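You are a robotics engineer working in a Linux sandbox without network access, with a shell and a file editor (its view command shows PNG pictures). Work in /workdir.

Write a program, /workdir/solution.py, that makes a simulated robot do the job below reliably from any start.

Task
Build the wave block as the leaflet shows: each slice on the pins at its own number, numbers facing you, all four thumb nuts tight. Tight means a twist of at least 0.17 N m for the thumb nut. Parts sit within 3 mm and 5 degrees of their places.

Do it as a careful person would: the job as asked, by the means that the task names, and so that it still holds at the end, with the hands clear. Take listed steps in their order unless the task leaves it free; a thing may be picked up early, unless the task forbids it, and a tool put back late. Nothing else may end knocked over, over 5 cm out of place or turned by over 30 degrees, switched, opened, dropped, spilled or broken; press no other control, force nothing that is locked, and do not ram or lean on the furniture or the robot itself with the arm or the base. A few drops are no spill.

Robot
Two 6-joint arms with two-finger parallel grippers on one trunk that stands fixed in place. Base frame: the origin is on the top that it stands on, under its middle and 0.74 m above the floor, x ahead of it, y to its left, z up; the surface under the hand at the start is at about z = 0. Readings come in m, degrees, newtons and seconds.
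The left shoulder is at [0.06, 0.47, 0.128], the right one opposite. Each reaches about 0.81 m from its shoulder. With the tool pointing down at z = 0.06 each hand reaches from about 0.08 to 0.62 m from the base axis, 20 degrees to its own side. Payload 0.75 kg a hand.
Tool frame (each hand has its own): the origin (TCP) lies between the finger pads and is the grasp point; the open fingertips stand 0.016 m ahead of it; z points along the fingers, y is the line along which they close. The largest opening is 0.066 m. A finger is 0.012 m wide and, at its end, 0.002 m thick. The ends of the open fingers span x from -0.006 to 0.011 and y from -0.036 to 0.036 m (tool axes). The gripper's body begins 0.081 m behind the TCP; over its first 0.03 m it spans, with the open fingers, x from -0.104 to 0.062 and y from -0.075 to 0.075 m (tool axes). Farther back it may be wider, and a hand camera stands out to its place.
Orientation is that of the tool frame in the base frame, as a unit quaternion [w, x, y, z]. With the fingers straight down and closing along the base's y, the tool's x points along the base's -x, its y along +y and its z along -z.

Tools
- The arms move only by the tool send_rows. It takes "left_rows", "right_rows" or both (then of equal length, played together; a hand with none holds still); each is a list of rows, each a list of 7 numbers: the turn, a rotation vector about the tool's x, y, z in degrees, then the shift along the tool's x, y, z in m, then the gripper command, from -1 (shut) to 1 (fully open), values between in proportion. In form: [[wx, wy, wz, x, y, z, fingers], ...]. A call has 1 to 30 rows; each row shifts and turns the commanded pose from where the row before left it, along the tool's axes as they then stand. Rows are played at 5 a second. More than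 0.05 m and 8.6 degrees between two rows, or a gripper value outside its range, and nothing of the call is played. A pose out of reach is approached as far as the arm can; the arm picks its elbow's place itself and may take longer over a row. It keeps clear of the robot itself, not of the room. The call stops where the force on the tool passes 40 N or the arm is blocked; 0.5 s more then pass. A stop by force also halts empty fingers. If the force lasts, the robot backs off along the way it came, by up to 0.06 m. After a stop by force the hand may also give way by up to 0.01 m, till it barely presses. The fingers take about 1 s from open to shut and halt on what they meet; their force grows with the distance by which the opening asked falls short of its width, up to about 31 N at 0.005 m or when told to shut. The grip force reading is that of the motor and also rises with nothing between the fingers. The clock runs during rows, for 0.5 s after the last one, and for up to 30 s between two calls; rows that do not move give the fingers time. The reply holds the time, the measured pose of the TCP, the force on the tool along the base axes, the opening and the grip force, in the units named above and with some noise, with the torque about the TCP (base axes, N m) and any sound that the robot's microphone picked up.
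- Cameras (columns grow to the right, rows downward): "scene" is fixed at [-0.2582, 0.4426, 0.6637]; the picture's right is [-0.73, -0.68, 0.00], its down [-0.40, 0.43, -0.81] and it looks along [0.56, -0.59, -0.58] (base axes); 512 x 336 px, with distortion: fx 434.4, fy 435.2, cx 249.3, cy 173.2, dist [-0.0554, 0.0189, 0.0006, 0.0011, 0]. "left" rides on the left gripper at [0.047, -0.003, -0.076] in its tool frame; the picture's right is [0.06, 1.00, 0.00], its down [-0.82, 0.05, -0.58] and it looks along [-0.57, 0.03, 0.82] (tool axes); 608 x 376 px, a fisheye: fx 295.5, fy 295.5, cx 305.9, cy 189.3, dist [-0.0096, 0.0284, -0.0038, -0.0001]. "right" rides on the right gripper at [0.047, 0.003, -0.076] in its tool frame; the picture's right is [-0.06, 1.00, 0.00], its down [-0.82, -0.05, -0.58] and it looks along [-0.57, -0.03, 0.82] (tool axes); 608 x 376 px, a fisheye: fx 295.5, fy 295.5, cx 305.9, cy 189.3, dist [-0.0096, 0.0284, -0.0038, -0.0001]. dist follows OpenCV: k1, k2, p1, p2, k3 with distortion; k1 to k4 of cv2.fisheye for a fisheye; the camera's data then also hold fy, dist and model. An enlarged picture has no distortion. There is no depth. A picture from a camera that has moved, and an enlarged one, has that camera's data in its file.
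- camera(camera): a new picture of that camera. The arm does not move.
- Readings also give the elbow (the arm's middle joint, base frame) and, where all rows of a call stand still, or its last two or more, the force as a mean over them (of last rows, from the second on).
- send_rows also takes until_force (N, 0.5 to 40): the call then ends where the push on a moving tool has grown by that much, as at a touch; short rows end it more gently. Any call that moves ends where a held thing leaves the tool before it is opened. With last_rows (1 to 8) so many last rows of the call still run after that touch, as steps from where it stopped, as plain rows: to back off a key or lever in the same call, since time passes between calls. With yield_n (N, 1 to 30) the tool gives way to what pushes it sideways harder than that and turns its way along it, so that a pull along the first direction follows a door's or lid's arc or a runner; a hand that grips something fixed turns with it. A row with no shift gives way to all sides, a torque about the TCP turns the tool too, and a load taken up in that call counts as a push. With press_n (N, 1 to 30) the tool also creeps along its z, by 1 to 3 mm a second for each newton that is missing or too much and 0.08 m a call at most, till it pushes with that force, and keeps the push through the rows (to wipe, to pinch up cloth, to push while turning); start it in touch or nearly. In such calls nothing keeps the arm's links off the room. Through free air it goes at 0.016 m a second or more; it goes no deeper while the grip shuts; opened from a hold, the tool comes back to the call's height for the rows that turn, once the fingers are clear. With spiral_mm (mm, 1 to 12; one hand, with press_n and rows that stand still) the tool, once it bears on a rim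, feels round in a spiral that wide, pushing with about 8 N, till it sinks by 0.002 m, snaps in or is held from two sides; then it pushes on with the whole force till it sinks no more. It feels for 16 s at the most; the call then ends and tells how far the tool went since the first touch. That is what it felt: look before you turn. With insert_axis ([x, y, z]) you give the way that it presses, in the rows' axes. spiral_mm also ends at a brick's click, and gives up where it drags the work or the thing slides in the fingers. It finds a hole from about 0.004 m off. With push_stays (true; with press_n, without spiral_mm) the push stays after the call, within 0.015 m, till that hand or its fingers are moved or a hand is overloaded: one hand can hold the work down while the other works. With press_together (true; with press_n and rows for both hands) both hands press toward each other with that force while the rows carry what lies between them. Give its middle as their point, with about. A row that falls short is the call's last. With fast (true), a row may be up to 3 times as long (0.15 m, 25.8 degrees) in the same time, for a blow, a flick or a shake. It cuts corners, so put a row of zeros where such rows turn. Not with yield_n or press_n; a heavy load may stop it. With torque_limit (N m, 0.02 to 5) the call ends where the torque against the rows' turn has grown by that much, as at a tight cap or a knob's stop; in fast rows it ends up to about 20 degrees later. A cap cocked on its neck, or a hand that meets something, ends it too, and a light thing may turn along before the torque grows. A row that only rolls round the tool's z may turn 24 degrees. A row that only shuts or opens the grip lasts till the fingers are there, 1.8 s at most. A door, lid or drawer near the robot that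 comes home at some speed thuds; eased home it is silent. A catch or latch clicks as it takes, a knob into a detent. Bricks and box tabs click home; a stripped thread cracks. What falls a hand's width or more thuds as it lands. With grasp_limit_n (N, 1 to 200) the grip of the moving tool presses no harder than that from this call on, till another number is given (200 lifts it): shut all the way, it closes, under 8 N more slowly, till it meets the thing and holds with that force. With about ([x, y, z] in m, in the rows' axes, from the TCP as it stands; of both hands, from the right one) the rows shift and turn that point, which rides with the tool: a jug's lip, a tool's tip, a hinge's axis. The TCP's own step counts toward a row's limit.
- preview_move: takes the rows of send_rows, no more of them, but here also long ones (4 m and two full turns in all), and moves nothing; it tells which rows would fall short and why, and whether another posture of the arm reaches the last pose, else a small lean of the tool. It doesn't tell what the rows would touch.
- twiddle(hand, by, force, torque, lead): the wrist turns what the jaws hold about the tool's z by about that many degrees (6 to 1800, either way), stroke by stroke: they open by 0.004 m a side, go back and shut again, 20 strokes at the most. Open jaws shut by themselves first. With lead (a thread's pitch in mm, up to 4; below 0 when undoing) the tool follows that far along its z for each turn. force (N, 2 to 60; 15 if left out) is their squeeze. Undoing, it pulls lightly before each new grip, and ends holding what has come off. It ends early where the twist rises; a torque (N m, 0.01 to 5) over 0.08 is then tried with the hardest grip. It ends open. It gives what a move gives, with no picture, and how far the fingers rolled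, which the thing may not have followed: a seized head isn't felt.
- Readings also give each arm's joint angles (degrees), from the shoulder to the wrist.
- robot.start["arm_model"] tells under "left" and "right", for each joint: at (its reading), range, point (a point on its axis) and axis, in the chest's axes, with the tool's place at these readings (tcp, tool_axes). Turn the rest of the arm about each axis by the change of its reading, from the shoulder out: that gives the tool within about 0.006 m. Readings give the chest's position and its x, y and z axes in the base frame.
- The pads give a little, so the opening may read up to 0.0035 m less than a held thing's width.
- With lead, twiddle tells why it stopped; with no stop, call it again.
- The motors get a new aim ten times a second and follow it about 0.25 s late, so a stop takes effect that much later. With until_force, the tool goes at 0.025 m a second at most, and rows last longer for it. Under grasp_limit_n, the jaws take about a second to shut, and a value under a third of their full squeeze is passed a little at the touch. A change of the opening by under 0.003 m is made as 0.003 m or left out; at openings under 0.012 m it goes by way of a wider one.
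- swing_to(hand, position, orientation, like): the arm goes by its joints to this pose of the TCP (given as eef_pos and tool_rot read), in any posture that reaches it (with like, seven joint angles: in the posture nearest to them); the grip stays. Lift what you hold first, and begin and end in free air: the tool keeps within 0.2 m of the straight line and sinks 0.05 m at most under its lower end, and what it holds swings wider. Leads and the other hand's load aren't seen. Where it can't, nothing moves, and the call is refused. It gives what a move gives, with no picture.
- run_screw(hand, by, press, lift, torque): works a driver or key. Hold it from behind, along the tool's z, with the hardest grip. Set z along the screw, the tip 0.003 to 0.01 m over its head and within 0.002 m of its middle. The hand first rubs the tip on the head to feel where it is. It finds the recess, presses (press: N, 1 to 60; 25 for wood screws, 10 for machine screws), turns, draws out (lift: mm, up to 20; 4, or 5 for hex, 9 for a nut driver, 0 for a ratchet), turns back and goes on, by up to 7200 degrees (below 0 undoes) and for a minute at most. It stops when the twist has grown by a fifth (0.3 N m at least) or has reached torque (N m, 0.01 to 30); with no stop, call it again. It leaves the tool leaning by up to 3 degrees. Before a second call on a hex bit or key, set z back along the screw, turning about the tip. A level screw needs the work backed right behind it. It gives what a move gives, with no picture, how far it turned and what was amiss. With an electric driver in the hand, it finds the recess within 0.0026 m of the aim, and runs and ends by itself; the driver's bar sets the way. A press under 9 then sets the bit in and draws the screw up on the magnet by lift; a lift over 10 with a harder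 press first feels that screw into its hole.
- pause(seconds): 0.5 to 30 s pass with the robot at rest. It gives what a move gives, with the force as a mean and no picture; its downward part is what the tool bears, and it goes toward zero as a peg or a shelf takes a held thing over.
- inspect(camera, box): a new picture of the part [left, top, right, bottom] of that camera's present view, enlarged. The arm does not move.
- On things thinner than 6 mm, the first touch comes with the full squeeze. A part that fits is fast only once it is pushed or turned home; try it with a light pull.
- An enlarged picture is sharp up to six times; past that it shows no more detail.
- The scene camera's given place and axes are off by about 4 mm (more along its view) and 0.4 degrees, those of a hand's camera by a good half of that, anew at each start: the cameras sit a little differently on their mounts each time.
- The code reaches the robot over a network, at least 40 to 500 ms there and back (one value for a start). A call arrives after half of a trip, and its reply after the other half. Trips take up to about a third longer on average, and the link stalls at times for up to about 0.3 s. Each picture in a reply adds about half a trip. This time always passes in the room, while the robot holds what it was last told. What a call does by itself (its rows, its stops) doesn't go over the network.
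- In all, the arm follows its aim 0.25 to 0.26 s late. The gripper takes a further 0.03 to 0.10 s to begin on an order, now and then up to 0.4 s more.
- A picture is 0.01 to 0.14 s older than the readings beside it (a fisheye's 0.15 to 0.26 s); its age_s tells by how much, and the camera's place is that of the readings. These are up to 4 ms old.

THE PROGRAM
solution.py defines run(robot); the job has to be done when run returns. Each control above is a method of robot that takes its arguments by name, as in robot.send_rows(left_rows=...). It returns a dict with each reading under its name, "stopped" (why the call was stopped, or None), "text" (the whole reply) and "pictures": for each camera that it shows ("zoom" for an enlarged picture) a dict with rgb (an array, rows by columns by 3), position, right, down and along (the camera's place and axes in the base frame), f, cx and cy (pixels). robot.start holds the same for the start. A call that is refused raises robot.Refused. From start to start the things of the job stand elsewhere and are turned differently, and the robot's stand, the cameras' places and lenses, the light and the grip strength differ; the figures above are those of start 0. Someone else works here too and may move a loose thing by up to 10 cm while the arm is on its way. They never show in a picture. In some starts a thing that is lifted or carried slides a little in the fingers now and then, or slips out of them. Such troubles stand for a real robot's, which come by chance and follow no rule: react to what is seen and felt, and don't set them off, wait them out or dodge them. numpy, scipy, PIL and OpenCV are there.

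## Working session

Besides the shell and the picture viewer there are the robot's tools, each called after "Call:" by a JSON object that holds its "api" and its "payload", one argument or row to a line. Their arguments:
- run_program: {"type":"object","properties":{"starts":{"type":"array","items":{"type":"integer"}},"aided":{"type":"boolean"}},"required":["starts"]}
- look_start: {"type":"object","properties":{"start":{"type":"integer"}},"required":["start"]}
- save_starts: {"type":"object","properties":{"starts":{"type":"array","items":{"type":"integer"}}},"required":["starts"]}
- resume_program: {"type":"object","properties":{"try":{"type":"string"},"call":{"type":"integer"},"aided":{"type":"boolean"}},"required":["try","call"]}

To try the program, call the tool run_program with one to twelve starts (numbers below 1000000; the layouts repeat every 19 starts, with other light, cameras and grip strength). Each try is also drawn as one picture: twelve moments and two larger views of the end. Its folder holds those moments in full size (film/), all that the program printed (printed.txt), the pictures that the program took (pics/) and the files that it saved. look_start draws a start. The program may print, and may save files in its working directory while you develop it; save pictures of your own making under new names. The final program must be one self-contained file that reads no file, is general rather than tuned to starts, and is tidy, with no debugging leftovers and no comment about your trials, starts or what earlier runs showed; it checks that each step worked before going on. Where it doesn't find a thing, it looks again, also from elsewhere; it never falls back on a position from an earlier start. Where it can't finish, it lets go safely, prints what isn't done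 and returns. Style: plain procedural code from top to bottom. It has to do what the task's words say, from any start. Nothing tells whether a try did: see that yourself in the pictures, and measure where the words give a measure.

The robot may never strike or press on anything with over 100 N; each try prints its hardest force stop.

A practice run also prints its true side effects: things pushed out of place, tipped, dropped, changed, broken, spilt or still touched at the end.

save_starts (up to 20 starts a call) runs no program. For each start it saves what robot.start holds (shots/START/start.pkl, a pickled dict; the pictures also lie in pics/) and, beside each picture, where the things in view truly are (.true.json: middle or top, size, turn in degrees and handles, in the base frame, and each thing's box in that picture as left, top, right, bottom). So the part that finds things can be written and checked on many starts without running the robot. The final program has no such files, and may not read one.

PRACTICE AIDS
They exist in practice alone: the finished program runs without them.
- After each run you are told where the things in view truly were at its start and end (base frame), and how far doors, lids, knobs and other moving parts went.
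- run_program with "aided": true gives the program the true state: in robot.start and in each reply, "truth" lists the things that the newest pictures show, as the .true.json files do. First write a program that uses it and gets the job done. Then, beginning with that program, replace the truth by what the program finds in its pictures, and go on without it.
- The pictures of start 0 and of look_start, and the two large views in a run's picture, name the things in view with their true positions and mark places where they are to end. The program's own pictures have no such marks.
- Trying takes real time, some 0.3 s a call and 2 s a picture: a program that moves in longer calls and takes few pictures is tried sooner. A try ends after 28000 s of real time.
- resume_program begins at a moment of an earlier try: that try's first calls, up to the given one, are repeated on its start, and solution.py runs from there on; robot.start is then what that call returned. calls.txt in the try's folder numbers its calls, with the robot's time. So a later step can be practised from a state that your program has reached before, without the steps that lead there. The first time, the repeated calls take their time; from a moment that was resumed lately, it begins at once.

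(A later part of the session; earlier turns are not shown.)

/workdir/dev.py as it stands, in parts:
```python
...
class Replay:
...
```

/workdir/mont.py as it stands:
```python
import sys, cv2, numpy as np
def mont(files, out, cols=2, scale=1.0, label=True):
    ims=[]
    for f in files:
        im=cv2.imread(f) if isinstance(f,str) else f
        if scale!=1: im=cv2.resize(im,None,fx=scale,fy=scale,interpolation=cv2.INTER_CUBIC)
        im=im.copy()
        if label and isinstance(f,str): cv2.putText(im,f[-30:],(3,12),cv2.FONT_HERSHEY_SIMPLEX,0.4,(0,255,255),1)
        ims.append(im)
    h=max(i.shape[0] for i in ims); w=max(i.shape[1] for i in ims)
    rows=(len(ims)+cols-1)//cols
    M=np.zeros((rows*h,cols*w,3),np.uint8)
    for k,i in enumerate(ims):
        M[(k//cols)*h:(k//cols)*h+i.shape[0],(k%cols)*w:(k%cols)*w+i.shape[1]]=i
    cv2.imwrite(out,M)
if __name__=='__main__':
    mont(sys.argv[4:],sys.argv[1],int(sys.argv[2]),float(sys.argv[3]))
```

Call:
{"api": "run_program", "payload": {
  "starts": [240,241,242,243,247,249,250,228,229,230,231,233]
}}

```text
start 240: the program ran to its end; ended at 1706 s after 975 calls; force stops 0; side effects: none; picture: runs/056_start240/film.png
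truly, at the start (base frame, m): contour slice middle [0.335, -0.439, 0.036], turned -87.0 degrees; contour slice middle [0.318, 0.224, 0.039], turned -53.0 degrees; contour slice middle [0.452, -0.505, 0.039], turned -81.0 degrees; contour slice middle [0.499, 0.138, 0.038], turned -105.0 degrees; contour slice middle [0.438, -0.423, 0.035], turned -100.0 degrees; contour slice middle [0.252, 0.089, 0.031], turned -106.0 degrees; contour slice middle [0.421, 0.247, 0.028], turned -102.0 degrees; contour slice middle [0.519, -0.424, 0.029], turned 171.0 degrees; contour slice middle [0.214, 0.184, 0.033], turned -100.0 degrees; contour slice middle [0.334, -0.496, 0.038], turned -63.0 degrees; contour slice middle [0.47, 0.041, 0.043], turned -102.0 degrees; contour slice middle [0.333, -0.375, 0.046], turned -93.0 degrees; spacer block middle [0.474, -0.073, 0.008], turned -147.0 degrees; clamp bar middle [0.355, -0.184, 0.008], turned -93.0 degrees; spacer block middle [0.48, -0.26, 0.008], turned -21.0 degrees; clamp bar middle [0.402, -0.123, 0.008], turned -92.0 degrees
truly, at the end (base frame, m): contour slice middle [0.275, -0.04, 0.05], turned -90.0 degrees; contour slice middle [0.275, -0.059, 0.053], turned -90.0 degrees; contour slice middle [0.275, -0.078, 0.053], turned -90.0 degrees; contour slice middle [0.275, -0.098, 0.052], turned -90.0 degrees; contour slice middle [0.275, -0.116, 0.049], turned -90.0 degrees; contour slice middle [0.275, -0.135, 0.045], turned -90.0 degrees; contour slice middle [0.275, -0.154, 0.042], turned -90.0 degrees; contour slice middle [0.275, -0.173, 0.043], turned -90.0 degrees; contour slice middle [0.275, -0.193, 0.047], turned -90.0 degrees; contour slice middle [0.275, -0.212, 0.052], turned -90.0 degrees; contour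 slice middle [0.275, -0.23, 0.057], turned -90.0 degrees; contour slice middle [0.275, -0.249, 0.06], turned -90.0 degrees; spacer block middle [0.274, 0.005, 0.021], turned 90.0 degrees; clamp bar middle [0.244, -0.144, 0.036], turned -90.0 degrees; spacer block middle [0.275, -0.295, 0.021], turned -91.0 degrees; clamp bar middle [0.306, -0.144, 0.036], turned -90.0 degrees
The wave block is built and its four nuts are tight.
calls 975 real 1597 cpu 107

start 241: the program ran to its end; ended at 2502 s after 1397 calls; force stops 0; side effects: none; picture: runs/056_start241/film.png
truly, at the start (base frame, m): contour slice middle [0.323, -0.431, 0.036], turned -89.0 degrees; contour slice middle [0.206, 0.229, 0.039], turned -83.0 degrees; contour slice middle [0.448, -0.508, 0.039], turned -105.0 degrees; contour slice middle [0.435, 0.128, 0.038], turned -91.0 degrees; contour slice middle [0.426, -0.378, 0.035], turned -71.0 degrees; contour slice middle [0.305, 0.098, 0.031], turned -103.0 degrees; contour slice middle [0.387, 0.219, 0.028], turned 107.0 degrees; contour slice middle [0.49, -0.444, 0.029], turned -90.0 degrees; contour slice middle [0.313, 0.157, 0.033], turned -62.0 degrees; contour slice middle [0.311, -0.489, 0.038], turned -121.0 degrees; contour slice middle [0.421, 0.031, 0.043], turned -87.0 degrees; contour slice middle [0.312, -0.391, 0.046], turned -90.0 degrees; spacer block middle [0.422, -0.088, 0.008], turned -5.0 degrees; clamp bar middle [0.373, -0.158, 0.008], turned -92.0 degrees; spacer block middle [0.454, -0.277, 0.008], turned -21.0 degrees; clamp bar middle [0.507, 0.08, 0.008], turned 90.0 degrees
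truly, at the end (base frame, m): contour slice middle [0.275, -0.04, 0.05], turned -90.0 degrees; contour slice middle [0.275, -0.059, 0.053], turned -90.0 degrees; contour slice middle [0.275, -0.078, 0.053], turned -90.0 degrees; contour slice middle [0.275, -0.097, 0.052], turned -90.0 degrees; contour slice middle [0.275, -0.116, 0.049], turned -90.0 degrees; contour slice middle [0.275, -0.135, 0.045], turned -90.0 degrees; contour slice middle [0.275, -0.154, 0.042], turned -90.0 degrees; contour slice middle [0.275, -0.174, 0.043], turned -90.0 degrees; contour slice middle [0.275, -0.193, 0.047], turned -90.0 degrees; contour slice middle [0.275, -0.212, 0.052], turned -90.0 degrees; contour slice middle [0.275, -0.231, 0.057], turned -90.0 degrees; contour slice middle [0.275, -0.249, 0.06], turned -90.0 degrees; spacer block middle [0.276, 0.005, 0.021], turned -90.0 degrees; clamp bar middle [0.245, -0.145, 0.036], turned -90.0 degrees; spacer block middle [0.275, -0.295, 0.021], turned 90.0 degrees; clamp bar middle [0.306, -0.145, 0.036], turned 90.0 degrees
Not done: a nut perhaps not all the way down.
calls 1397 real 2469 cpu 205

start 242: the program ran to its end; ended at 1919 s after 1085 calls; force stops 0; side effects: none; picture: runs/056_start242/film.png
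truly, at the start (base frame, m): contour slice middle [0.382, -0.418, 0.036], turned 90.0 degrees; contour slice middle [0.322, 0.241, 0.039], turned -112.0 degrees; contour slice middle [0.481, -0.508, 0.039], turned -92.0 degrees; contour slice middle [0.466, 0.133, 0.038], turned -115.0 degrees; contour slice middle [0.435, -0.38, 0.035], turned -93.0 degrees; contour slice middle [0.254, 0.053, 0.031], turned -88.0 degrees; contour slice middle [0.486, 0.203, 0.028], turned 61.0 degrees; contour slice middle [0.589, -0.448, 0.029], turned 168.0 degrees; contour slice middle [0.363, 0.169, 0.033], turned -67.0 degrees; contour slice middle [0.385, -0.49, 0.038], turned -88.0 degrees; contour slice middle [0.459, 0.05, 0.043], turned -101.0 degrees; contour slice middle [0.429, -0.341, 0.046], turned -94.0 degrees; spacer block middle [0.468, -0.068, 0.008], turned -21.0 degrees; clamp bar middle [0.35, -0.149, 0.008], turned -87.0 degrees; spacer block middle [0.47, -0.178, 0.008], turned -39.0 degrees; clamp bar middle [0.409, -0.146, 0.008], turned -88.0 degrees
truly, at the end (base frame, m): contour slice middle [0.275, -0.04, 0.05], turned -90.0 degrees; contour slice middle [0.275, -0.059, 0.053], turned -90.0 degrees; contour slice middle [0.275, -0.078, 0.053], turned -90.0 degrees; contour slice middle [0.275, -0.097, 0.052], turned -90.0 degrees; contour slice middle [0.275, -0.116, 0.049], turned -90.0 degrees; contour slice middle [0.275, -0.135, 0.045], turned -90.0 degrees; contour slice middle [0.275, -0.154, 0.042], turned -90.0 degrees; contour slice middle [0.275, -0.173, 0.043], turned -90.0 degrees; contour slice middle [0.275, -0.192, 0.047], turned -90.0 degrees; contour slice middle [0.275, -0.211, 0.052], turned -90.0 degrees; contour slice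 middle [0.275, -0.23, 0.057], turned -90.0 degrees; contour slice middle [0.275, -0.249, 0.06], turned -90.0 degrees; spacer block middle [0.275, 0.005, 0.021], turned -90.0 degrees; clamp bar middle [0.245, -0.144, 0.036], turned -90.0 degrees; spacer block middle [0.276, -0.294, 0.021], turned 90.0 degrees; clamp bar middle [0.306, -0.145, 0.036], turned -90.0 degrees
The wave block is built and its four nuts are tight.
calls 1085 real 1794 cpu 136

start 243: the program ran to its end; ended at 2172 s after 1220 calls; force stops 0; side effects: none; picture: runs/056_start243/film.png
truly, at the start (base frame, m): contour slice middle [0.256, -0.415, 0.036], turned -86.0 degrees; contour slice middle [0.289, 0.228, 0.039], turned -60.0 degrees; contour slice middle [0.462, -0.5, 0.039], turned -92.0 degrees; contour slice middle [0.466, 0.12, 0.038], turned -78.0 degrees; contour slice middle [0.373, -0.427, 0.035], turned 103.0 degrees; contour slice middle [0.159, -0.006, 0.031], turned -128.0 degrees; contour slice middle [0.488, -0.43, 0.029], turned -20.0 degrees; contour slice middle [0.196, 0.072, 0.033], turned -91.0 degrees; contour slice middle [0.239, -0.495, 0.038], turned -116.0 degrees; contour slice middle [0.472, 0.057, 0.043], turned -78.0 degrees; contour slice middle [0.278, -0.359, 0.046], turned -118.0 degrees; spacer block middle [0.481, -0.096, 0.008], turned -162.0 degrees; clamp bar middle [0.367, -0.119, 0.008], turned -88.0 degrees; spacer block middle [0.48, -0.266, 0.008], turned 10.0 degrees; clamp bar middle [0.42, -0.143, 0.008], turned -85.0 degrees; thumb nut middle [0.107, 0.072, 0.008], turned -165.0 degrees
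truly, at the end (base frame, m): contour slice middle [0.275, -0.041, 0.05], turned -90.0 degrees; contour slice middle [0.275, -0.059, 0.053], turned -90.0 degrees; contour slice middle [0.275, -0.078, 0.053], turned -90.0 degrees; contour slice middle [0.275, -0.097, 0.052], turned -90.0 degrees; contour slice middle [0.275, -0.116, 0.049], turned -90.0 degrees; contour slice middle [0.275, -0.135, 0.045], turned -90.0 degrees; contour slice middle [0.275, -0.154, 0.042], turned -90.0 degrees; contour slice middle [0.275, -0.173, 0.043], turned -90.0 degrees; contour slice middle [0.275, -0.192, 0.047], turned -90.0 degrees; contour slice middle [0.275, -0.211, 0.052], turned -90.0 degrees; contour slice middle [0.275, -0.23, 0.057], turned -90.0 degrees; contour slice middle [0.275, -0.249, 0.06], turned -90.0 degrees; spacer block middle [0.275, -0.295, 0.021], turned 91.0 degrees; clamp bar middle [0.244, -0.145, 0.036], turned -90.0 degrees; spacer block middle [0.276, 0.006, 0.021], turned 90.0 degrees; clamp bar middle [0.306, -0.145, 0.036], turned -90.0 degrees
The wave block is built and its four nuts are tight.
calls 1220 real 1970 cpu 130

start 247: the program ran to its end; ended at 1894 s after 1114 calls; force stops 0; side effects: none; picture: runs/056_start247/film.png
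truly, at the start (base frame, m): contour slice middle [0.249, -0.432, 0.036], turned -83.0 degrees; contour slice middle [0.174, 0.072, 0.039], turned -68.0 degrees; contour slice middle [0.448, -0.496, 0.039], turned -101.0 degrees; contour slice middle [0.372, 0.139, 0.038], turned -89.0 degrees; contour slice middle [0.355, -0.42, 0.035], turned -177.0 degrees; contour slice middle [0.287, 0.071, 0.031], turned 53.0 degrees; contour slice middle [0.451, 0.197, 0.028], turned 111.0 degrees; contour slice middle [0.476, -0.426, 0.029], turned -53.0 degrees; contour slice middle [0.277, 0.174, 0.033], turned -96.0 degrees; contour slice middle [0.275, -0.478, 0.038], turned -93.0 degrees; contour slice middle [0.417, 0.103, 0.043], turned -89.0 degrees; contour slice middle [0.272, -0.385, 0.046], turned -93.0 degrees; spacer block middle [0.403, -0.056, 0.008], turned -176.0 degrees; clamp bar middle [0.315, -0.178, 0.008], turned -84.0 degrees; spacer block middle [0.409, -0.319, 0.008], turned -6.0 degrees; clamp bar middle [0.366, -0.149, 0.008], turned -89.0 degrees
truly, at the end (base frame, m): contour slice middle [0.225, -0.04, 0.05], turned -90.0 degrees; contour slice middle [0.225, -0.059, 0.053], turned -90.0 degrees; contour slice middle [0.225, -0.078, 0.053], turned -90.0 degrees; contour slice middle [0.225, -0.097, 0.052], turned -90.0 degrees; contour slice middle [0.225, -0.116, 0.049], turned -90.0 degrees; contour slice middle [0.225, -0.136, 0.045], turned -90.0 degrees; contour slice middle [0.225, -0.154, 0.042], turned -90.0 degrees; contour slice middle [0.225, -0.173, 0.043], turned -90.0 degrees; contour slice middle [0.225, -0.192, 0.047], turned -90.0 degrees; contour slice middle [0.225, -0.211, 0.052], turned -90.0 degrees; contour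 slice middle [0.225, -0.23, 0.057], turned -90.0 degrees; contour slice middle [0.225, -0.249, 0.06], turned -90.0 degrees; spacer block middle [0.226, 0.004, 0.021], turned 90.0 degrees; clamp bar middle [0.194, -0.144, 0.036], turned -90.0 degrees; spacer block middle [0.225, -0.294, 0.021], turned -90.0 degrees; clamp bar middle [0.256, -0.145, 0.036], turned -90.0 degrees
The wave block is built and its four nuts are tight.
calls 1114 real 1836 cpu 150

start 249: the program ran to its end; ended at 1779 s after 1025 calls; force stops 0; side effects: none; picture: runs/056_start249/film.png
truly, at the start (base frame, m): contour slice middle [0.327, -0.443, 0.036], turned -124.0 degrees; contour slice middle [0.262, 0.236, 0.039], turned -89.0 degrees; contour slice middle [0.466, -0.471, 0.039], turned -95.0 degrees; contour slice middle [0.507, 0.151, 0.038], turned -104.0 degrees; contour slice middle [0.446, -0.35, 0.035], turned -87.0 degrees; contour slice middle [0.227, 0.096, 0.031], turned -108.0 degrees; contour slice middle [0.381, 0.259, 0.028], turned -88.0 degrees; contour slice middle [0.429, -0.428, 0.029], turned -99.0 degrees; contour slice middle [0.254, 0.165, 0.033], turned -120.0 degrees; contour slice middle [0.25, -0.368, 0.038], turned -85.0 degrees; contour slice middle [0.464, 0.104, 0.043], turned -84.0 degrees; contour slice middle [0.35, -0.348, 0.046], turned -104.0 degrees; spacer block middle [0.471, 0.001, 0.008], turned 3.0 degrees; clamp bar middle [0.368, -0.129, 0.008], turned -89.0 degrees; spacer block middle [0.474, -0.258, 0.008], turned 0.0 degrees; clamp bar middle [0.415, -0.133, 0.008], turned -85.0 degrees
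truly, at the end (base frame, m): contour slice middle [0.275, -0.04, 0.05], turned -90.0 degrees; contour slice middle [0.275, -0.059, 0.053], turned -90.0 degrees; contour slice middle [0.275, -0.078, 0.053], turned -90.0 degrees; contour slice middle [0.275, -0.098, 0.052], turned -90.0 degrees; contour slice middle [0.275, -0.116, 0.049], turned -90.0 degrees; contour slice middle [0.275, -0.135, 0.045], turned -90.0 degrees; contour slice middle [0.275, -0.154, 0.042], turned -90.0 degrees; contour slice middle [0.275, -0.173, 0.043], turned -90.0 degrees; contour slice middle [0.275, -0.192, 0.047], turned -90.0 degrees; contour slice middle [0.275, -0.211, 0.052], turned -90.0 degrees; contour slice middle [0.275, -0.23, 0.057], turned -90.0 degrees; contour slice middle [0.275, -0.249, 0.06], turned -90.0 degrees; spacer block middle [0.274, 0.005, 0.021], turned -90.0 degrees; clamp bar middle [0.244, -0.144, 0.036], turned -90.0 degrees; spacer block middle [0.276, -0.294, 0.021], turned 90.0 degrees; clamp bar middle [0.306, -0.145, 0.036], turned -90.0 degrees
The wave block is built and its four nuts are tight.
calls 1025 real 1743 cpu 95

start 250: the program ran to its end; ended at 1869 s after 605 calls; force stops 0; side effects: none; picture: runs/056_start250/film.png
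truly, at the start (base frame, m): contour slice middle [0.234, -0.349, 0.036], turned -108.0 degrees; contour slice middle [0.26, 0.197, 0.039], turned -100.0 degrees; contour slice middle [0.43, -0.48, 0.039], turned -110.0 degrees; contour slice middle [0.42, 0.154, 0.038], turned -93.0 degrees; contour slice middle [0.333, -0.448, 0.035], turned -77.0 degrees; contour slice middle [0.334, 0.061, 0.031], turned -84.0 degrees; contour slice middle [0.538, 0.162, 0.028], turned -121.0 degrees; contour slice middle [0.427, -0.409, 0.029], turned -119.0 degrees; contour slice middle [0.214, 0.093, 0.033], turned -69.0 degrees; contour slice middle [0.234, -0.512, 0.038], turned -87.0 degrees; contour slice middle [0.466, 0.082, 0.043], turned -54.0 degrees; contour slice middle [0.226, -0.424, 0.046], turned -116.0 degrees; spacer block middle [0.473, -0.061, 0.008], turned -14.0 degrees; clamp bar middle [0.353, -0.132, 0.008], turned -93.0 degrees; spacer block middle [0.466, -0.211, 0.008], turned 165.0 degrees; clamp bar middle [0.407, -0.134, 0.008], turned -86.0 degrees
truly, at the end (base frame, m): contour slice middle [0.275, -0.04, 0.05], turned -90.0 degrees; contour slice middle [0.275, -0.059, 0.053], turned -90.0 degrees; contour slice middle [0.275, -0.078, 0.053], turned -90.0 degrees; contour slice middle [0.275, -0.097, 0.052], turned -90.0 degrees; contour slice middle [0.275, -0.116, 0.049], turned -90.0 degrees; contour slice middle [0.275, -0.135, 0.045], turned -90.0 degrees; contour slice middle [0.275, -0.154, 0.042], turned -90.0 degrees; contour slice middle [0.275, -0.173, 0.043], turned -90.0 degrees; contour slice middle [0.275, -0.192, 0.047], turned -90.0 degrees; contour slice middle [0.275, -0.211, 0.052], turned -90.0 degrees; contour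 slice middle [0.277, -0.28, 0.03], turned 88.0 degrees; contour slice middle [0.226, -0.424, 0.046], turned -116.0 degrees; spacer block middle [0.473, -0.061, 0.008], turned -14.0 degrees; clamp bar middle [0.353, -0.132, 0.008], turned -93.0 degrees; spacer block middle [0.466, -0.211, 0.008], turned 165.0 degrees; clamp bar middle [0.407, -0.134, 0.008], turned -86.0 degrees
Not done: 2 of the slices not in place; 2 of the spacers not in place; 2 of the bars not in place; 4 of the nuts not in place.
calls 605 real 2394 cpu 923

start 228: the program ran to its end; ended at 2087 s after 1192 calls; force stops 1, the hardest at 57 N; side effects: none; picture: runs/056_start228/film.png
truly, at the start (base frame, m): contour slice middle [0.249, -0.432, 0.036], turned -83.0 degrees; contour slice middle [0.174, 0.072, 0.039], turned -68.0 degrees; contour slice middle [0.448, -0.496, 0.039], turned -101.0 degrees; contour slice middle [0.372, 0.139, 0.038], turned -89.0 degrees; contour slice middle [0.355, -0.42, 0.035], turned -177.0 degrees; contour slice middle [0.287, 0.071, 0.031], turned 53.0 degrees; contour slice middle [0.451, 0.197, 0.028], turned 111.0 degrees; contour slice middle [0.477, -0.426, 0.029], turned -53.0 degrees; contour slice middle [0.277, 0.174, 0.033], turned -96.0 degrees; contour slice middle [0.275, -0.478, 0.038], turned -93.0 degrees; contour slice middle [0.417, 0.104, 0.043], turned -89.0 degrees; contour slice middle [0.272, -0.385, 0.046], turned -93.0 degrees; spacer block middle [0.403, -0.056, 0.008], turned -176.0 degrees; clamp bar middle [0.315, -0.178, 0.008], turned -84.0 degrees; spacer block middle [0.409, -0.319, 0.008], turned -6.0 degrees; clamp bar middle [0.366, -0.149, 0.008], turned -89.0 degrees
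truly, at the end (base frame, m): contour slice middle [0.225, -0.041, 0.05], turned -90.0 degrees; contour slice middle [0.225, -0.059, 0.053], turned -90.0 degrees; contour slice middle [0.225, -0.078, 0.053], turned -90.0 degrees; contour slice middle [0.225, -0.097, 0.052], turned -90.0 degrees; contour slice middle [0.225, -0.116, 0.049], turned -90.0 degrees; contour slice middle [0.225, -0.135, 0.045], turned -90.0 degrees; contour slice middle [0.225, -0.154, 0.042], turned -90.0 degrees; contour slice middle [0.225, -0.173, 0.043], turned -90.0 degrees; contour slice middle [0.225, -0.192, 0.047], turned -90.0 degrees; contour slice middle [0.225, -0.211, 0.052], turned -90.0 degrees; contour slice middle [0.225, -0.23, 0.057], turned -90.0 degrees; contour slice middle [0.225, -0.249, 0.06], turned -90.0 degrees; spacer block middle [0.225, 0.005, 0.021], turned 90.0 degrees; clamp bar middle [0.195, -0.144, 0.036], turned -90.0 degrees; spacer block middle [0.226, -0.294, 0.021], turned -90.0 degrees; clamp bar middle [0.256, -0.144, 0.036], turned -90.0 degrees
The wave block is built and its four nuts are tight.
calls 1192 real 1972 cpu 159

start 229: the program ran to its end; ended at 2462 s after 1253 calls; force stops 0; side effects: none; picture: runs/056_start229/film.png
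truly, at the start (base frame, m): contour slice middle [0.442, -0.373, 0.036], turned -99.0 degrees; contour slice middle [0.291, 0.213, 0.039], turned -116.0 degrees; contour slice middle [0.56, -0.416, 0.039], turned -88.0 degrees; contour slice middle [0.444, 0.19, 0.038], turned -91.0 degrees; contour slice middle [0.341, -0.34, 0.035], turned 96.0 degrees; contour slice middle [0.3, 0.113, 0.031], turned -83.0 degrees; contour slice middle [0.622, 0.116, 0.028], turned 30.0 degrees; contour slice middle [0.305, -0.436, 0.029], turned -97.0 degrees; contour slice middle [0.413, 0.15, 0.033], turned -90.0 degrees; contour slice middle [0.259, -0.512, 0.038], turned -95.0 degrees; contour slice middle [0.44, 0.094, 0.043], turned -90.0 degrees; contour slice middle [0.227, -0.371, 0.046], turned -97.0 degrees; spacer block middle [0.47, 0.019, 0.008], turned -28.0 degrees; clamp bar middle [0.399, -0.136, 0.008], turned -90.0 degrees; spacer block middle [0.476, -0.217, 0.008], turned 8.0 degrees; clamp bar middle [0.347, -0.102, 0.008], turned -87.0 degrees
truly, at the end (base frame, m): contour slice middle [0.275, -0.04, 0.05], turned -90.0 degrees; contour slice middle [0.275, -0.059, 0.053], turned -90.0 degrees; contour slice middle [0.275, -0.078, 0.053], turned -90.0 degrees; contour slice middle [0.275, -0.097, 0.052], turned -90.0 degrees; contour slice middle [0.275, -0.116, 0.049], turned -90.0 degrees; contour slice middle [0.275, -0.135, 0.045], turned -90.0 degrees; contour slice middle [0.275, -0.154, 0.042], turned -90.0 degrees; contour slice middle [0.275, -0.173, 0.043], turned -90.0 degrees; contour slice middle [0.275, -0.192, 0.047], turned -90.0 degrees; contour slice middle [0.275, -0.212, 0.052], turned -90.0 degrees; contour slice middle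 [0.275, -0.23, 0.057], turned -90.0 degrees; contour slice middle [0.275, -0.249, 0.06], turned -90.0 degrees; spacer block middle [0.275, 0.005, 0.021], turned -90.0 degrees; clamp bar middle [0.306, -0.144, 0.036], turned -90.0 degrees; spacer block middle [0.275, -0.294, 0.021], turned -90.0 degrees; clamp bar middle [0.245, -0.144, 0.036], turned -90.0 degrees
The wave block is built and its four nuts are tight.
calls 1253 real 2099 cpu 108

start 230: the program ran to its end; ended at 1968 s after 1145 calls; force stops 0; side effects: none; picture: runs/056_start230/film.png
truly, at the start (base frame, m): contour slice middle [0.327, -0.443, 0.036], turned -124.0 degrees; contour slice middle [0.262, 0.236, 0.039], turned -89.0 degrees; contour slice middle [0.466, -0.471, 0.039], turned -95.0 degrees; contour slice middle [0.507, 0.151, 0.038], turned -104.0 degrees; contour slice middle [0.446, -0.35, 0.035], turned -87.0 degrees; contour slice middle [0.227, 0.096, 0.031], turned -108.0 degrees; contour slice middle [0.381, 0.259, 0.028], turned -88.0 degrees; contour slice middle [0.429, -0.428, 0.029], turned -99.0 degrees; contour slice middle [0.254, 0.165, 0.033], turned -120.0 degrees; contour slice middle [0.25, -0.368, 0.038], turned -85.0 degrees; contour slice middle [0.464, 0.104, 0.043], turned -84.0 degrees; contour slice middle [0.35, -0.348, 0.046], turned -104.0 degrees; spacer block middle [0.471, 0.001, 0.008], turned 3.0 degrees; clamp bar middle [0.368, -0.129, 0.008], turned -89.0 degrees; spacer block middle [0.474, -0.258, 0.008], turned 0.0 degrees; clamp bar middle [0.415, -0.133, 0.008], turned -85.0 degrees
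truly, at the end (base frame, m): contour slice middle [0.275, -0.04, 0.05], turned -90.0 degrees; contour slice middle [0.275, -0.059, 0.053], turned -90.0 degrees; contour slice middle [0.275, -0.078, 0.053], turned -90.0 degrees; contour slice middle [0.275, -0.097, 0.052], turned -90.0 degrees; contour slice middle [0.275, -0.116, 0.049], turned -90.0 degrees; contour slice middle [0.275, -0.135, 0.045], turned -90.0 degrees; contour slice middle [0.275, -0.154, 0.042], turned -90.0 degrees; contour slice middle [0.275, -0.173, 0.043], turned -90.0 degrees; contour slice middle [0.275, -0.192, 0.047], turned -90.0 degrees; contour slice middle [0.275, -0.211, 0.052], turned -90.0 degrees; contour slice middle [0.275, -0.23, 0.057], turned -90.0 degrees; contour slice middle [0.275, -0.249, 0.06], turned -90.0 degrees; spacer block middle [0.274, 0.005, 0.021], turned 90.0 degrees; clamp bar middle [0.244, -0.145, 0.036], turned -90.0 degrees; spacer block middle [0.274, -0.295, 0.021], turned 90.0 degrees; clamp bar middle [0.306, -0.144, 0.036], turned -90.0 degrees
The wave block is built and its four nuts are tight.
calls 1145 real 1841 cpu 115

start 231: the program ran to its end; ended at 3083 s after 1298 calls; force stops 0; side effects: wave nut on the floor; picture: runs/056_start231/film.png
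truly, at the start (base frame, m): contour slice middle [0.234, -0.349, 0.036], turned -108.0 degrees; contour slice middle [0.26, 0.197, 0.039], turned -100.0 degrees; contour slice middle [0.43, -0.48, 0.039], turned -110.0 degrees; contour slice middle [0.42, 0.153, 0.038], turned -93.0 degrees; contour slice middle [0.333, -0.448, 0.035], turned -77.0 degrees; contour slice middle [0.334, 0.061, 0.031], turned -84.0 degrees; contour slice middle [0.538, 0.162, 0.028], turned -121.0 degrees; contour slice middle [0.427, -0.409, 0.029], turned -119.0 degrees; contour slice middle [0.214, 0.092, 0.033], turned -69.0 degrees; contour slice middle [0.234, -0.512, 0.038], turned -87.0 degrees; contour slice middle [0.466, 0.082, 0.043], turned -54.0 degrees; contour slice middle [0.226, -0.424, 0.046], turned -116.0 degrees; spacer block middle [0.473, -0.061, 0.008], turned -14.0 degrees; clamp bar middle [0.353, -0.132, 0.008], turned -93.0 degrees; spacer block middle [0.466, -0.211, 0.008], turned 164.0 degrees; clamp bar middle [0.407, -0.134, 0.008], turned -86.0 degrees
truly, at the end (base frame, m): contour slice middle [0.275, -0.04, 0.05], turned -90.0 degrees; contour slice middle [0.275, -0.059, 0.053], turned -90.0 degrees; contour slice middle [0.275, -0.078, 0.053], turned -90.0 degrees; contour slice middle [0.275, -0.097, 0.052], turned -90.0 degrees; contour slice middle [0.275, -0.116, 0.049], turned -90.0 degrees; contour slice middle [0.275, -0.135, 0.045], turned -90.0 degrees; contour slice middle [0.275, -0.154, 0.042], turned -90.0 degrees; contour slice middle [0.275, -0.173, 0.043], turned -90.0 degrees; contour slice middle [0.275, -0.193, 0.047], turned -90.0 degrees; contour slice middle [0.275, -0.211, 0.052], turned -90.0 degrees; contour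 slice middle [0.275, -0.23, 0.057], turned -90.0 degrees; contour slice middle [0.275, -0.249, 0.06], turned -90.0 degrees; spacer block middle [0.274, 0.006, 0.021], turned -90.0 degrees; clamp bar middle [0.244, -0.144, 0.037], turned -90.0 degrees; spacer block middle [0.275, -0.296, 0.022], turned 90.0 degrees; clamp bar middle [0.306, -0.145, 0.036], turned -90.0 degrees
Not done: 1 of the nuts not in place.
calls 1298 real 3441 cpu 1108

start 233: the program ran to its end; ended at 2067 s after 1067 calls; force stops 0; side effects: none; picture: runs/056_start233/film.png
truly, at the start (base frame, m): contour slice middle [0.328, -0.398, 0.036], turned -80.0 degrees; contour slice middle [0.3, 0.232, 0.039], turned -82.0 degrees; contour slice middle [0.438, -0.506, 0.039], turned -67.0 degrees; contour slice middle [0.433, 0.119, 0.038], turned -98.0 degrees; contour slice middle [0.483, -0.353, 0.035], turned -167.0 degrees; contour slice middle [0.33, 0.071, 0.031], turned 121.0 degrees; contour slice middle [0.405, 0.226, 0.028], turned -153.0 degrees; contour slice middle [0.43, -0.435, 0.029], turned -96.0 degrees; contour slice middle [0.214, 0.1, 0.033], turned -95.0 degrees; contour slice middle [0.307, -0.497, 0.038], turned -79.0 degrees; contour slice middle [0.431, 0.066, 0.043], turned -85.0 degrees; contour slice middle [0.338, -0.348, 0.046], turned -101.0 degrees; spacer block middle [0.352, -0.056, 0.008], turned -172.0 degrees; clamp bar middle [0.177, -0.26, 0.008], turned -87.0 degrees; spacer block middle [0.472, -0.143, 0.008], turned -169.0 degrees; clamp bar middle [0.418, -0.145, 0.008], turned -88.0 degrees
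truly, at the end (base frame, m): contour slice middle [0.275, -0.041, 0.05], turned -90.0 degrees; contour slice middle [0.275, -0.059, 0.053], turned -90.0 degrees; contour slice middle [0.275, -0.078, 0.053], turned -90.0 degrees; contour slice middle [0.275, -0.097, 0.052], turned -90.0 degrees; contour slice middle [0.275, -0.116, 0.049], turned -90.0 degrees; contour slice middle [0.275, -0.135, 0.045], turned -90.0 degrees; contour slice middle [0.275, -0.154, 0.042], turned -90.0 degrees; contour slice middle [0.275, -0.173, 0.043], turned -90.0 degrees; contour slice middle [0.275, -0.193, 0.047], turned -90.0 degrees; contour slice middle [0.275, -0.212, 0.052], turned -90.0 degrees; contour slice middle [0.275, -0.231, 0.057], turned -90.0 degrees; contour slice middle [0.275, -0.249, 0.06], turned -90.0 degrees; spacer block middle [0.275, 0.004, 0.021], turned -90.0 degrees; clamp bar middle [0.245, -0.144, 0.036], turned -90.0 degrees; spacer block middle [0.275, -0.294, 0.021], turned 90.0 degrees; clamp bar middle [0.306, -0.144, 0.036], turned -90.0 degrees
The wave block is built and its four nuts are tight.
calls 1067 real 1801 cpu 99
```

```bash
cd /workdir; grep -n -B22 -A32 -m1 "FAILED" runs/056_start250/notes.txt | cut -c1-190; ls runs/056_start250/pics | grep scene | grep png | tr '\n' ' '
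```

```text
000_scene.png 
```

```bash
cd /workdir; grep -n -B12 -A8 -E "passed its limit" runs/056_start228/notes.txt | cut -c1-190; echo; grep -n -E "INJECT|FAILED|NOT PICKED|plan a nut|checkpoint nut|search_again.*nut|perched|turned|twist" runs/056_start241/notes.txt | cut -c1-170 | tail -50
```

```text
536-[581]    settle 1 [ 0.02  0.04 -0.47] [-1.3   0.93 -0.39] 0.08
537-[582]    settle 2 [ 0.8  -0.94  4.04] [-0.3  -0.78 -0.31] 0.20
538-[583]    settle 3 [ 0.52 -0.26  0.14] [ 0.6   1.52 -0.04] 0.09
539-[584] gripped a bar left 14.00 14.00 [-0.24 -0.42  0.13  0.04  0.04  0.27]
540-[584] gripped a bar right 14.00 14.00 [ 1.21  0.51  0.15 -0.2   0.29  0.18]
541-[586]   hold [ 0.06  0.17  0.09 -0.23  0.14 -0.08] 0.81 68 [0 0 0]
542-[586]   plate [0.77 0.62 1.01 0.2  0.38 0.1 ] 0.62 380
543-[587]   hold [ 0.2   0.58 -0.49 -0.13  0.04  0.33] 0.80 72 [0 0 0]
544-[587]   plate [ 0.44  5.57 -0.74 -1.04 -0.6   0.2 ] 0.68 399
545-[588]   off [ -0.57   1.15 -30.2    0.09  -0.06  -0.75] [ -0.81   0.65 -30.86   0.06  -0.02  -0.85]
546-[589]   off [ -0.3    0.69 -27.78  -0.01  -0.14  -0.54] [ -1.07  -0.31 -26.28   0.06  -0.19  -0.69]
547-[590]   enter [-5.3  2.1 -3.9  2.4] [-3.93 -0.1   3.   11.2 ]
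548:[591] stopped: stopped in row 4 (right hand): the force on the tool passed its limit at 57 N (the readings are from after the stop); the commanded pose is now the me
549-[591]   down [ 5.61 -1.6   1.6  -3.2 ] [19.43 -1.1   1.2   4.4 ]
550-[592]   hold [ 0.27  0.32  0.99 -2.32  0.07  1.45] 0.87 64 [0 0 0]
551-[593]   hold [-0.1   0.06  0.24 -2.08 -0.    1.1 ] 0.84 74 [0 0 0]
552-[595]   hold [-0.29 -0.13 -0.71 -0.1   0.06 -0.47] 0.86 65 [0 0 0]
553-[595]   plate [0.42 0.5  0.75 0.16 0.43 0.11] 0.57 377
554-[596]   hold [ 0.04  0.11 -0.21  0.91 -0.15 -0.58] 0.84 72 [0 0 0]
555-[596]   plate [-1.27 -1.48 -1.41  0.23  0.11 -0.11] 0.52 341
556-[597]   off [  1.19   0.9  -30.59  -0.04  -0.11   0.11] [ -1.1    0.26 -29.7    0.09  -0.23  -0.06]

780:[873] plan a nut [0.17 0.16] cost 0.38 seat [0.24 0.  ] [('left', 0, 0, 24)]
846:[940]    twist -71.62 [ 0.14 -0.01  0.3 ] [-1.   1.3  0.2] 23.00 [246.32   4.09  66.52]
847:[941]    twist -67.58 [ 0.16 -0.02  0.22] [-1.1  1.5  0.1] 23.00 [246.4    3.88  66.62]
848:[942]    twist -63.21 [ 0.14 -0.05  0.16] [-0.6  1.3  0.7] 22.70 [246.38   3.56  66.72]
849:[943]    twist -59.10 [ 0.03 -0.06  0.11] [-1.4  2.5 -0.5] 22.30 [246.27   3.34  66.82]
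850:[944]    twist -54.62 [-0.02 -0.06  0.  ] [-2.4  2.6 -0.5] 22.00 [245.95   3.13  67.22]
851:[945]    twist -50.72 [-0.12 -0.06 -0.01] [-1.3  3.7  0.1] 21.60 [245.73   2.91  67.32]
852:[946]    twist -47.72 [-0.02 -0.06  0.25] [-1.6  3.2  0. ] 21.20 [245.61   2.8   67.42]
853:[947]    twist -43.75 [-0.14 -0.15  0.37] [-3.8  6.2 -3.1] 21.20 [245.39   2.59  67.42]
854:[948]    twist -40.08 [ 0.07 -0.05  0.37] [-1.3  2.2  0. ] 21.20 [245.17   2.58  67.12]
858:[951] checkpoint nut0
859:[951] plan a nut [ 0.2  -0.42] cost 5.77 table [0.14 0.02] [('right', 12, 0, 24)]
868:[960] INJECT slip ['nut' '1'] right 13 23 [ 260.54 -153.35  114.2 ] [  7.5  -11.67 114.2 ]
869:[962] FAILED a nut [(0.0, [0.265, -0.15, 0.133])]
874:[973]   perched nut 91 [ 196.9  -301.32   24.35] [ 198.63 -302.29   12.02] 0 [-0.02  0.09  1.  ] 0.55
879:[981]   perched nut 92 [ 261.58 -174.81   80.65] [ 259.15 -166.     78.  ] 1 [ 0.98 -0.02  0.18] 0.78
882:[981] plan a nut [ 0.26 -0.17] cost 5.23 tip [ 0.12 -0.02] [('right', 53, 0, 24)]
892:[995] plan a nut [ 0.2  -0.31] cost 3.25 seat [ 0.3 -0.3] [('right', 0, 0, 24)]
1013:[1116]    twist -96.82 [-0.02  0.15  0.07] [0.4 0.2 0.3] 22.30 [ 298.7  -295.52   66.83]
1014:[1117]    twist -92.88 [-0.03 -0.05  0.09] [-1.   0.2  0.7] 22.00 [ 298.41 -295.26   67.03]
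1015:[1118]    twist -89.13 [ 0.09 -0.21  0.07] [-2.6 -1.3  0.4] 21.60 [ 298.72 -295.4    67.03]
1016:[1119]    twist -85.53 [0.05 0.1  0.26] [-1.1 -0.2  0.3] 21.20 [ 298.94 -295.58   67.13]
1017:[1120]    twist -82.09 [0.01 0.05 0.36] [ 0.2 -0.4 -0.5] 21.20 [ 299.26 -295.44   66.82]
1018:[1121]    twist -78.31 [0.06 0.03 0.42] [-0.5 -0.6  0.6] 21.20 [ 299.29 -295.38   66.83]
1022:[1124] checkpoint nut1
1023:[1124] plan a nut [0.24 0.  ] cost 1.04 seat [0.3 0. ] [('right', 0, 0, 24)]
1034:[1134] FAILED a nut [(0.0, [0.247, 0.005, 0.111])]
1039:[1146] search_again [0.25 0.  ] False 4 [('a nut', 0, [0.336, 0.076], 0.76)]
1042:[1146] plan a nut [0.34 0.08] cost 0.41 seat [0.3 0. ] [('left', 0, 0, 24)]
1105:[1210]    twist -56.64 [0.32 0.1  0.26] [ 0.4 -2.   0. ] 23.00 [304.98   3.15  66.84]
1106:[1211]    twist -52.73 [0.2  0.11 0.28] [ 1.9 -5.2  0.9] 23.00 [305.16   3.03  66.84]
1107:[1212]    twist -48.59 [0.16 0.02 0.22] [-2.2  2.9  0.1] 23.00 [305.44   2.91  66.84]
1108:[1213]    twist -44.18 [0.15 0.12 0.18] [ 1.1 -1.5  0.2] 22.70 [305.42   2.8   66.94]
1109:[1214]    twist -39.85 [0.17 0.14 0.14] [ 0.7 -1.   0.1] 22.30 [305.1    2.68  67.04]
1110:[1215]    twist -35.84 [0.14 0.03 0.06] [-2.2  3.  -0.2] 22.00 [305.18   2.47  67.04]
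1112:[1218]    twist -56.70 [ 0.01 -0.1   0.35] [-7.3  9.3 -0.1] 22.70 [306.18   3.14  68.64]
1113:[1219]    twist -52.92 [0.2  0.13 0.33] [ 0.6 -3.7  3.7] 22.70 [306.26   2.92  68.64]
1117:[1222] checkpoint nut2
1118:[1222] plan a nut [ 0.12 -0.02] cost 6.85 table [0.14 0.02] [('right', 25, 0, 24)]
1130:[1236] INJECT slip ['nut' '3'] right 5 7 [134.78  12.96  17.81] [-157.81 -138.73   17.81]
1131:[1238] FAILED a nut [(0.0, [0.142, 0.017, 0.037])]
1137:[1251] search_again [0.14 0.01] False 4 [('a nut', 0, [0.136, 0.011], 0.85)]
1140:[1251] plan a nut [0.14 0.01] cost 5.56 table [ 0.14 -0.02] [('right', 12, 0, 24)]
1150:[1264] plan a nut [ 0.14 -0.02] cost 1.26 seat [ 0.24 -0.3 ] [('right', 0, 0, 24)]
1274:[1388]    twist -52.48 [ 0.22 -0.21  0.2 ] [ 1.5 -1.6  0.1] 21.20 [ 238.6  -293.64   66.72]
1275:[1389]    twist -48.39 [ 0.1  -0.05  0.28] [-0.1 -2.3 -2. ] 21.20 [ 238.74 -293.71   66.7 ]
1276:[1390]    twist -44.69 [ 0.17 -0.05  0.29] [ 0.5 -2.7 -2.9] 21.20 [ 238.88 -293.69   66.8 ]
1277:[1391]    twist -40.75 [ 0.15 -0.06  0.34] [ 0.8 -1.3 -0.2] 21.20 [ 238.83 -293.86   66.6 ]
1278:[1392]    twist -36.89 [ 0.11 -0.02  0.42] [ 0.3 -1.   0.1] 21.20 [ 238.98 -293.95   66.69]
1282:[1395] checkpoint nut3
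```

```bash
cd /workdir; grep -n "checkpoint slice9" runs/056_start250/notes.txt; awk '/checkpoint slice9/{f=1} f' runs/056_start250/notes.txt | head -60 | cut -c1-190; echo; awk '/checkpoint bar1/{f=1} f' runs/056_start241/notes.txt | head -62 | cut -c1-190 | grep -v settle
```

```text
280:[320] checkpoint slice9
[320] checkpoint slice9
[320] plan slice 11 [0.46 0.08] cost 9.18 table [0.14 0.06] [('left', -25, 0, 44)]
[323]   refit slice 11 [ 0.57 -0.8  -1.53] 0.77 0.79 181 181
[323]   number 11 0.82 best 11 0 [0.56 0.82]
[324]    settle 0 [ 0.76 -0.36  0.52] 0.23
[326]   refit slice 11 [ 0.05 -0.13 -1.37] 0.16 0.62 169 181
[326]    settle 0 [-2.38 -0.29  1.27] 0.71
[327]    settle 1 [-1.16 -0.08 -0.09] 0.19
[328] gripped slice 11 left 43.00 44.00 [-0.83  0.5  -0.68  0.18 -0.06  0.02]
[330]   hold [ 0.41  0.18 -0.06 -0.17  0.43 -0.1 ] 0.65 139 [0 0 0]
[332] put slice 11 [-0.94 -0.72  2.61] [ 0.6  1.2 11.3]
[333] plan slice 11 [0.14 0.06] cost 3.74 seat [ 0.27 -0.23] [('right', 0, 0, 44)]
[336]   refit a nut [0. 0. 0.] -0.00 0.00 0 0
[336]   refit slice 11 [-1.28  2.87  0.28] 0.00 0.62 183 181
[336]   number 11 0.91 best 11 0 [0.38 0.91]
[337]    settle 0 [ 0.03 -0.59  7.81] 0.61
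[338]    settle 1 [-0.97 -0.31  3.62] 0.42
[339]    settle 2 [-0.97 -0.11  2.42] 0.35
[340]    settle 3 [-0.97 -0.01  2.22] 0.35
[341]    settle 4 [-0.17  0.01  0.23] 0.40
[343]   refit slice 11 [-0.59 -0.04  1.35] 0.06 0.60 124 179
[343]    settle 0 [-1.53 -0.03  0.48] 0.25
[344]    settle 1 [-1.61  1.    1.02] 0.19
[345]    settle 2 [-1.74  0.78 -0.71] 0.05
[346]    settle 3 [ 0.22 -1.85 -0.87] 0.21
[347] gripped slice 11 right 43.00 44.00 [-1.73  1.49 -0.67 -0.2  -0.24 -0.02]
[348]    settle 0 [ 3.06 -0.76 -1.99] 0.78
[349]    settle 1 [ 1.72  0.03 -0.35] 0.51
[351]   hold [-6.59 -1.98 -6.83 -0.09 -8.65 -0.48] 0.62 97 [0 0 7]
[351]   plate [-0.86 -1.43 -1.27  0.    0.47  0.04] 0.57 222
[352]   off [ -3.9   -0.82 -16.67  -0.59   0.31   0.18]
[353]   off [ -2.62   0.73 -14.48  -0.26   0.05  -0.51]
[354]   enter [-4.19  1.2   0.3   3.2 ]
[355]   down [ 5.89 -2.8  -4.5  25.6 ]
[356]   hold [-8.63 -0.27 -7.65 -0.36 -1.7   0.01] 0.49 86 [0.01 0.01 7.  ]
[357]   eased [ 0.7  1.  -1.5]
[360]   plate [-0.86 -0.51 -1.05  0.23  0.22  0.  ] 0.50 645
[360]   seated slice 11 [-1.23  0.95  1.34  0.77  1.01 -0.73] 0.22 169
[368]   again a bar 0.84 4 [-0.37  0.3   1.26]
[368]   below slice 11 0.46 [-2.11  2.52 15.3  -7.56 -1.58 -3.19]
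[368]   again slice 11 0.33 4 [ -0.29   0.98 -13.11]
[368]   again a nut 0.69 2 [-1.15 -0.25 -1.05]
[368] search_again [ 0.27 -0.23] False 4 []
[368] search_again [ 0.27 -0.23] True 4 []
[368]   holes [ 0.35 -0.13 -0.  ] [(0.62, 28), (0.49, 28), (0.69, 23), (0.0, 0)]
[368] checkpoint again
[368] missing {'slice': 1} []
[376]   again a nut 0.68 2 [ 0.48  0.83 -1.46]
[376]   again a nut 0.69 3 [ 0.39  0.3  -0.14]
[376] search_again [ 0.28 -0.28] False 4 []
[376] search_again [ 0.28 -0.28] True 4 []
[376] checkpoint again
[384]   again a bar 0.94 4 [-0.53 -0.3  -0.62]
[384]   again a bar 0.88 4 [-0.94 -0.1  -0.02]
[384] search_again [ 0.28 -0.1 ] False 4 []
[384] search_again [ 0.28 -0.1 ] True 4 []
[384]   holes [ 0.35 -0.13 -0.  ] [(0.63, 28), (0.0, 6), (0.55, 14), (0.0, 0)]
[384]   holes [ 0.4  -0.14 -0.  ] [(0.76, 28), (0.82, 28), (0.0, 0), (0.64, 14)]
[384] checkpoint again
[392]   again a nut 0.70 3 [-1.46  0.24  0.57]

[486] checkpoint bar1
[486] plan a nut [ 0.14 -0.05] cost 0.42 seat [0.24 0.  ] [('left', 0, 0, 24)]
[489]   refit a nut [-0.27  0.02 -0.05] -0.02 0.70 78 78
[492]   refit a nut [-0.2   0.02  0.15] -0.38 0.73 78 78
[494] gripped a nut left 21.20 24.00 [ 0.3  -0.47 -0.93  0.22  0.09 -0.05]
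[494] nut left stroke 135 [-67.9   32.47  73.81  -0.72  74.11 -74.47]
[495] INJECT slip ['nut' '0'] left 14 14 [242.59   4.25  64.27] [-149.95  -30.86   64.27]
[497] FAILED a nut [(0.0212, [0.243, 0.004, 0.082])]
[497] checkpoint failed
[499] stopped: stopped in row 3 (left hand): the held thing left the tool; the commanded pose is now the measured one
[501] LOST 0
[510]   again a nut 0.00 0 [  0.   0. -30.]
[510] search_again [0.24 0.01] False 4 []
[510]   perched nut 99 [242.89   4.17  61.58] [242.93   4.41  49.63] 0 [0.01 0.03 1.  ] 0.81
[510] checkpoint again
[510] missing {'nut': 0} []
[510] plan a nut [0.15 0.14] cost 0.35 seat [0.24 0.  ] [('left', 0, 0, 24)]
[512]   refit a nut [0.1  0.51 0.34] 0.47 0.68 80 80
[515]   refit a nut [ 0.22 -0.    0.52] 0.42 0.77 79 79
[517] gripped a nut left 21.20 24.00 [ 0.24  0.57 -0.67 -0.09  0.13  0.1 ]
[517] nut left stroke 135 [-67.9   32.47  73.81  -0.72  74.11 -74.47]
[520]   hold [ 0.96 -2.49  0.23  0.02  0.03  0.  ] 0.80 55 [0 0 0]
[520]   plate [ 0.43  0.27  0.18 -0.18  0.13 -0.1 ] 0.66 320
[521]   off [ -2.17   0.68 -22.51   0.21  -0.21  -0.13]
[522]   off [ -2.16   0.42 -22.12   0.56  -0.3   -0.13]
[523]   enter [11.06  0.4   7.   30.6 ]
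[524]   spiral 944.80 tool went since the first touch: [0.0045, 0.0017, -0.0002] chest position: 
[525] stopped: stopped in row 2 (left hand): the force on the tool changed by as much as was asked; the commanded pose now lies on the row's line, as far along as th
[533]   hold [-0.15 -0.38  2.98 -1.35  0.63 -0.03] 0.74 56 [0 0 0]
[533]   plate [ 0.22 -0.04  0.66 -0.23  0.04 -0.15] 0.67 295
[534]   off [ -0.25   0.77 -22.18   0.43  -0.3    0.08]
[535]   off [ -0.42   0.28 -22.1    0.78  -0.39  -0.03]
[536]   enter [13.23 -0.8   5.   34.9 ]
[537]   spiral 966.00 tool went since the first touch: [-0.0113, 0.0015, 0.0] chest position: [0.
[538] stopped: stopped in row 1 (left hand): the force on the tool changed by as much as was asked; the commanded pose now lies on the row's line, as far along as th
[545]   hold [-0.33  0.98  1.1   0.7   0.25 -0.02] 0.76 55 [0 0 0]
[545]   plate [ 0.23  0.05  0.45 -0.17  0.06 -0.13] 0.64 292
[546]   off [  0.64  -0.53 -22.98   0.54  -0.07   0.01]
[547]   off [  0.48  -1.14 -23.     1.01  -0.27   0.01]
[548]   enter [14.43 -0.7   1.1  36.9 ]
[549]   spiral 986.50 tool went since the first touch: [-0.0114, 0.0036, -0.0002] chest position:
[550] stopped: stopped in row 2 (left hand): the force on the tool changed by as much as was asked; the commanded pose now lies on the row's line, as far along as th
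[552] FAILED a nut [(0.0212, [0.23, 0.006, 0.083])]
[552] checkpoint failed
[555]   hold [ 0.25 -0.37 -0.62  1.9  -0.34  0.01] 0.84 55 [0 0 0]
[557] put a nut [0.55 0.98 1.38] [-1.4  4.1  1.4]
[558] plan a nut [0.15 0.14] cost 0.35 seat [0.24 0.  ] [('left', 0, 0, 24)]
[560]   refit a nut [ 0.47 -0.56  0.33] 0.25 0.69 80 80
```

```bash
cd /workdir; python3 - <<'E'
exec(open('dev.py').read())
R=Replay('runs/056_start250')
fs=[e['file'] for e in R.log[340:378] if 'file' in e]
print([ (i+1,e['file'][-13:]) for i,e in enumerate(R.log) if 'file' in e and 340<=i<378])
open('v/fs.txt','w').write(' '.join(fs[:12]))
E
python3 mont.py v/c3.png 3 1.0 $(cat v/fs.txt)
```

```text
[(343, '385_right.png'), (351, '393_right.png'), (356, '398_right.png'), (360, '402_right.png'), (362, '405_right.png'), (364, '407_right.png'), (366, '409_right.png'), (368, '411_right.png'), (370, '414_right.png'), (372, '416_right.png'), (374, '418_right.png'), (376, '420_right.png'), (378, '423_right.png')]
```

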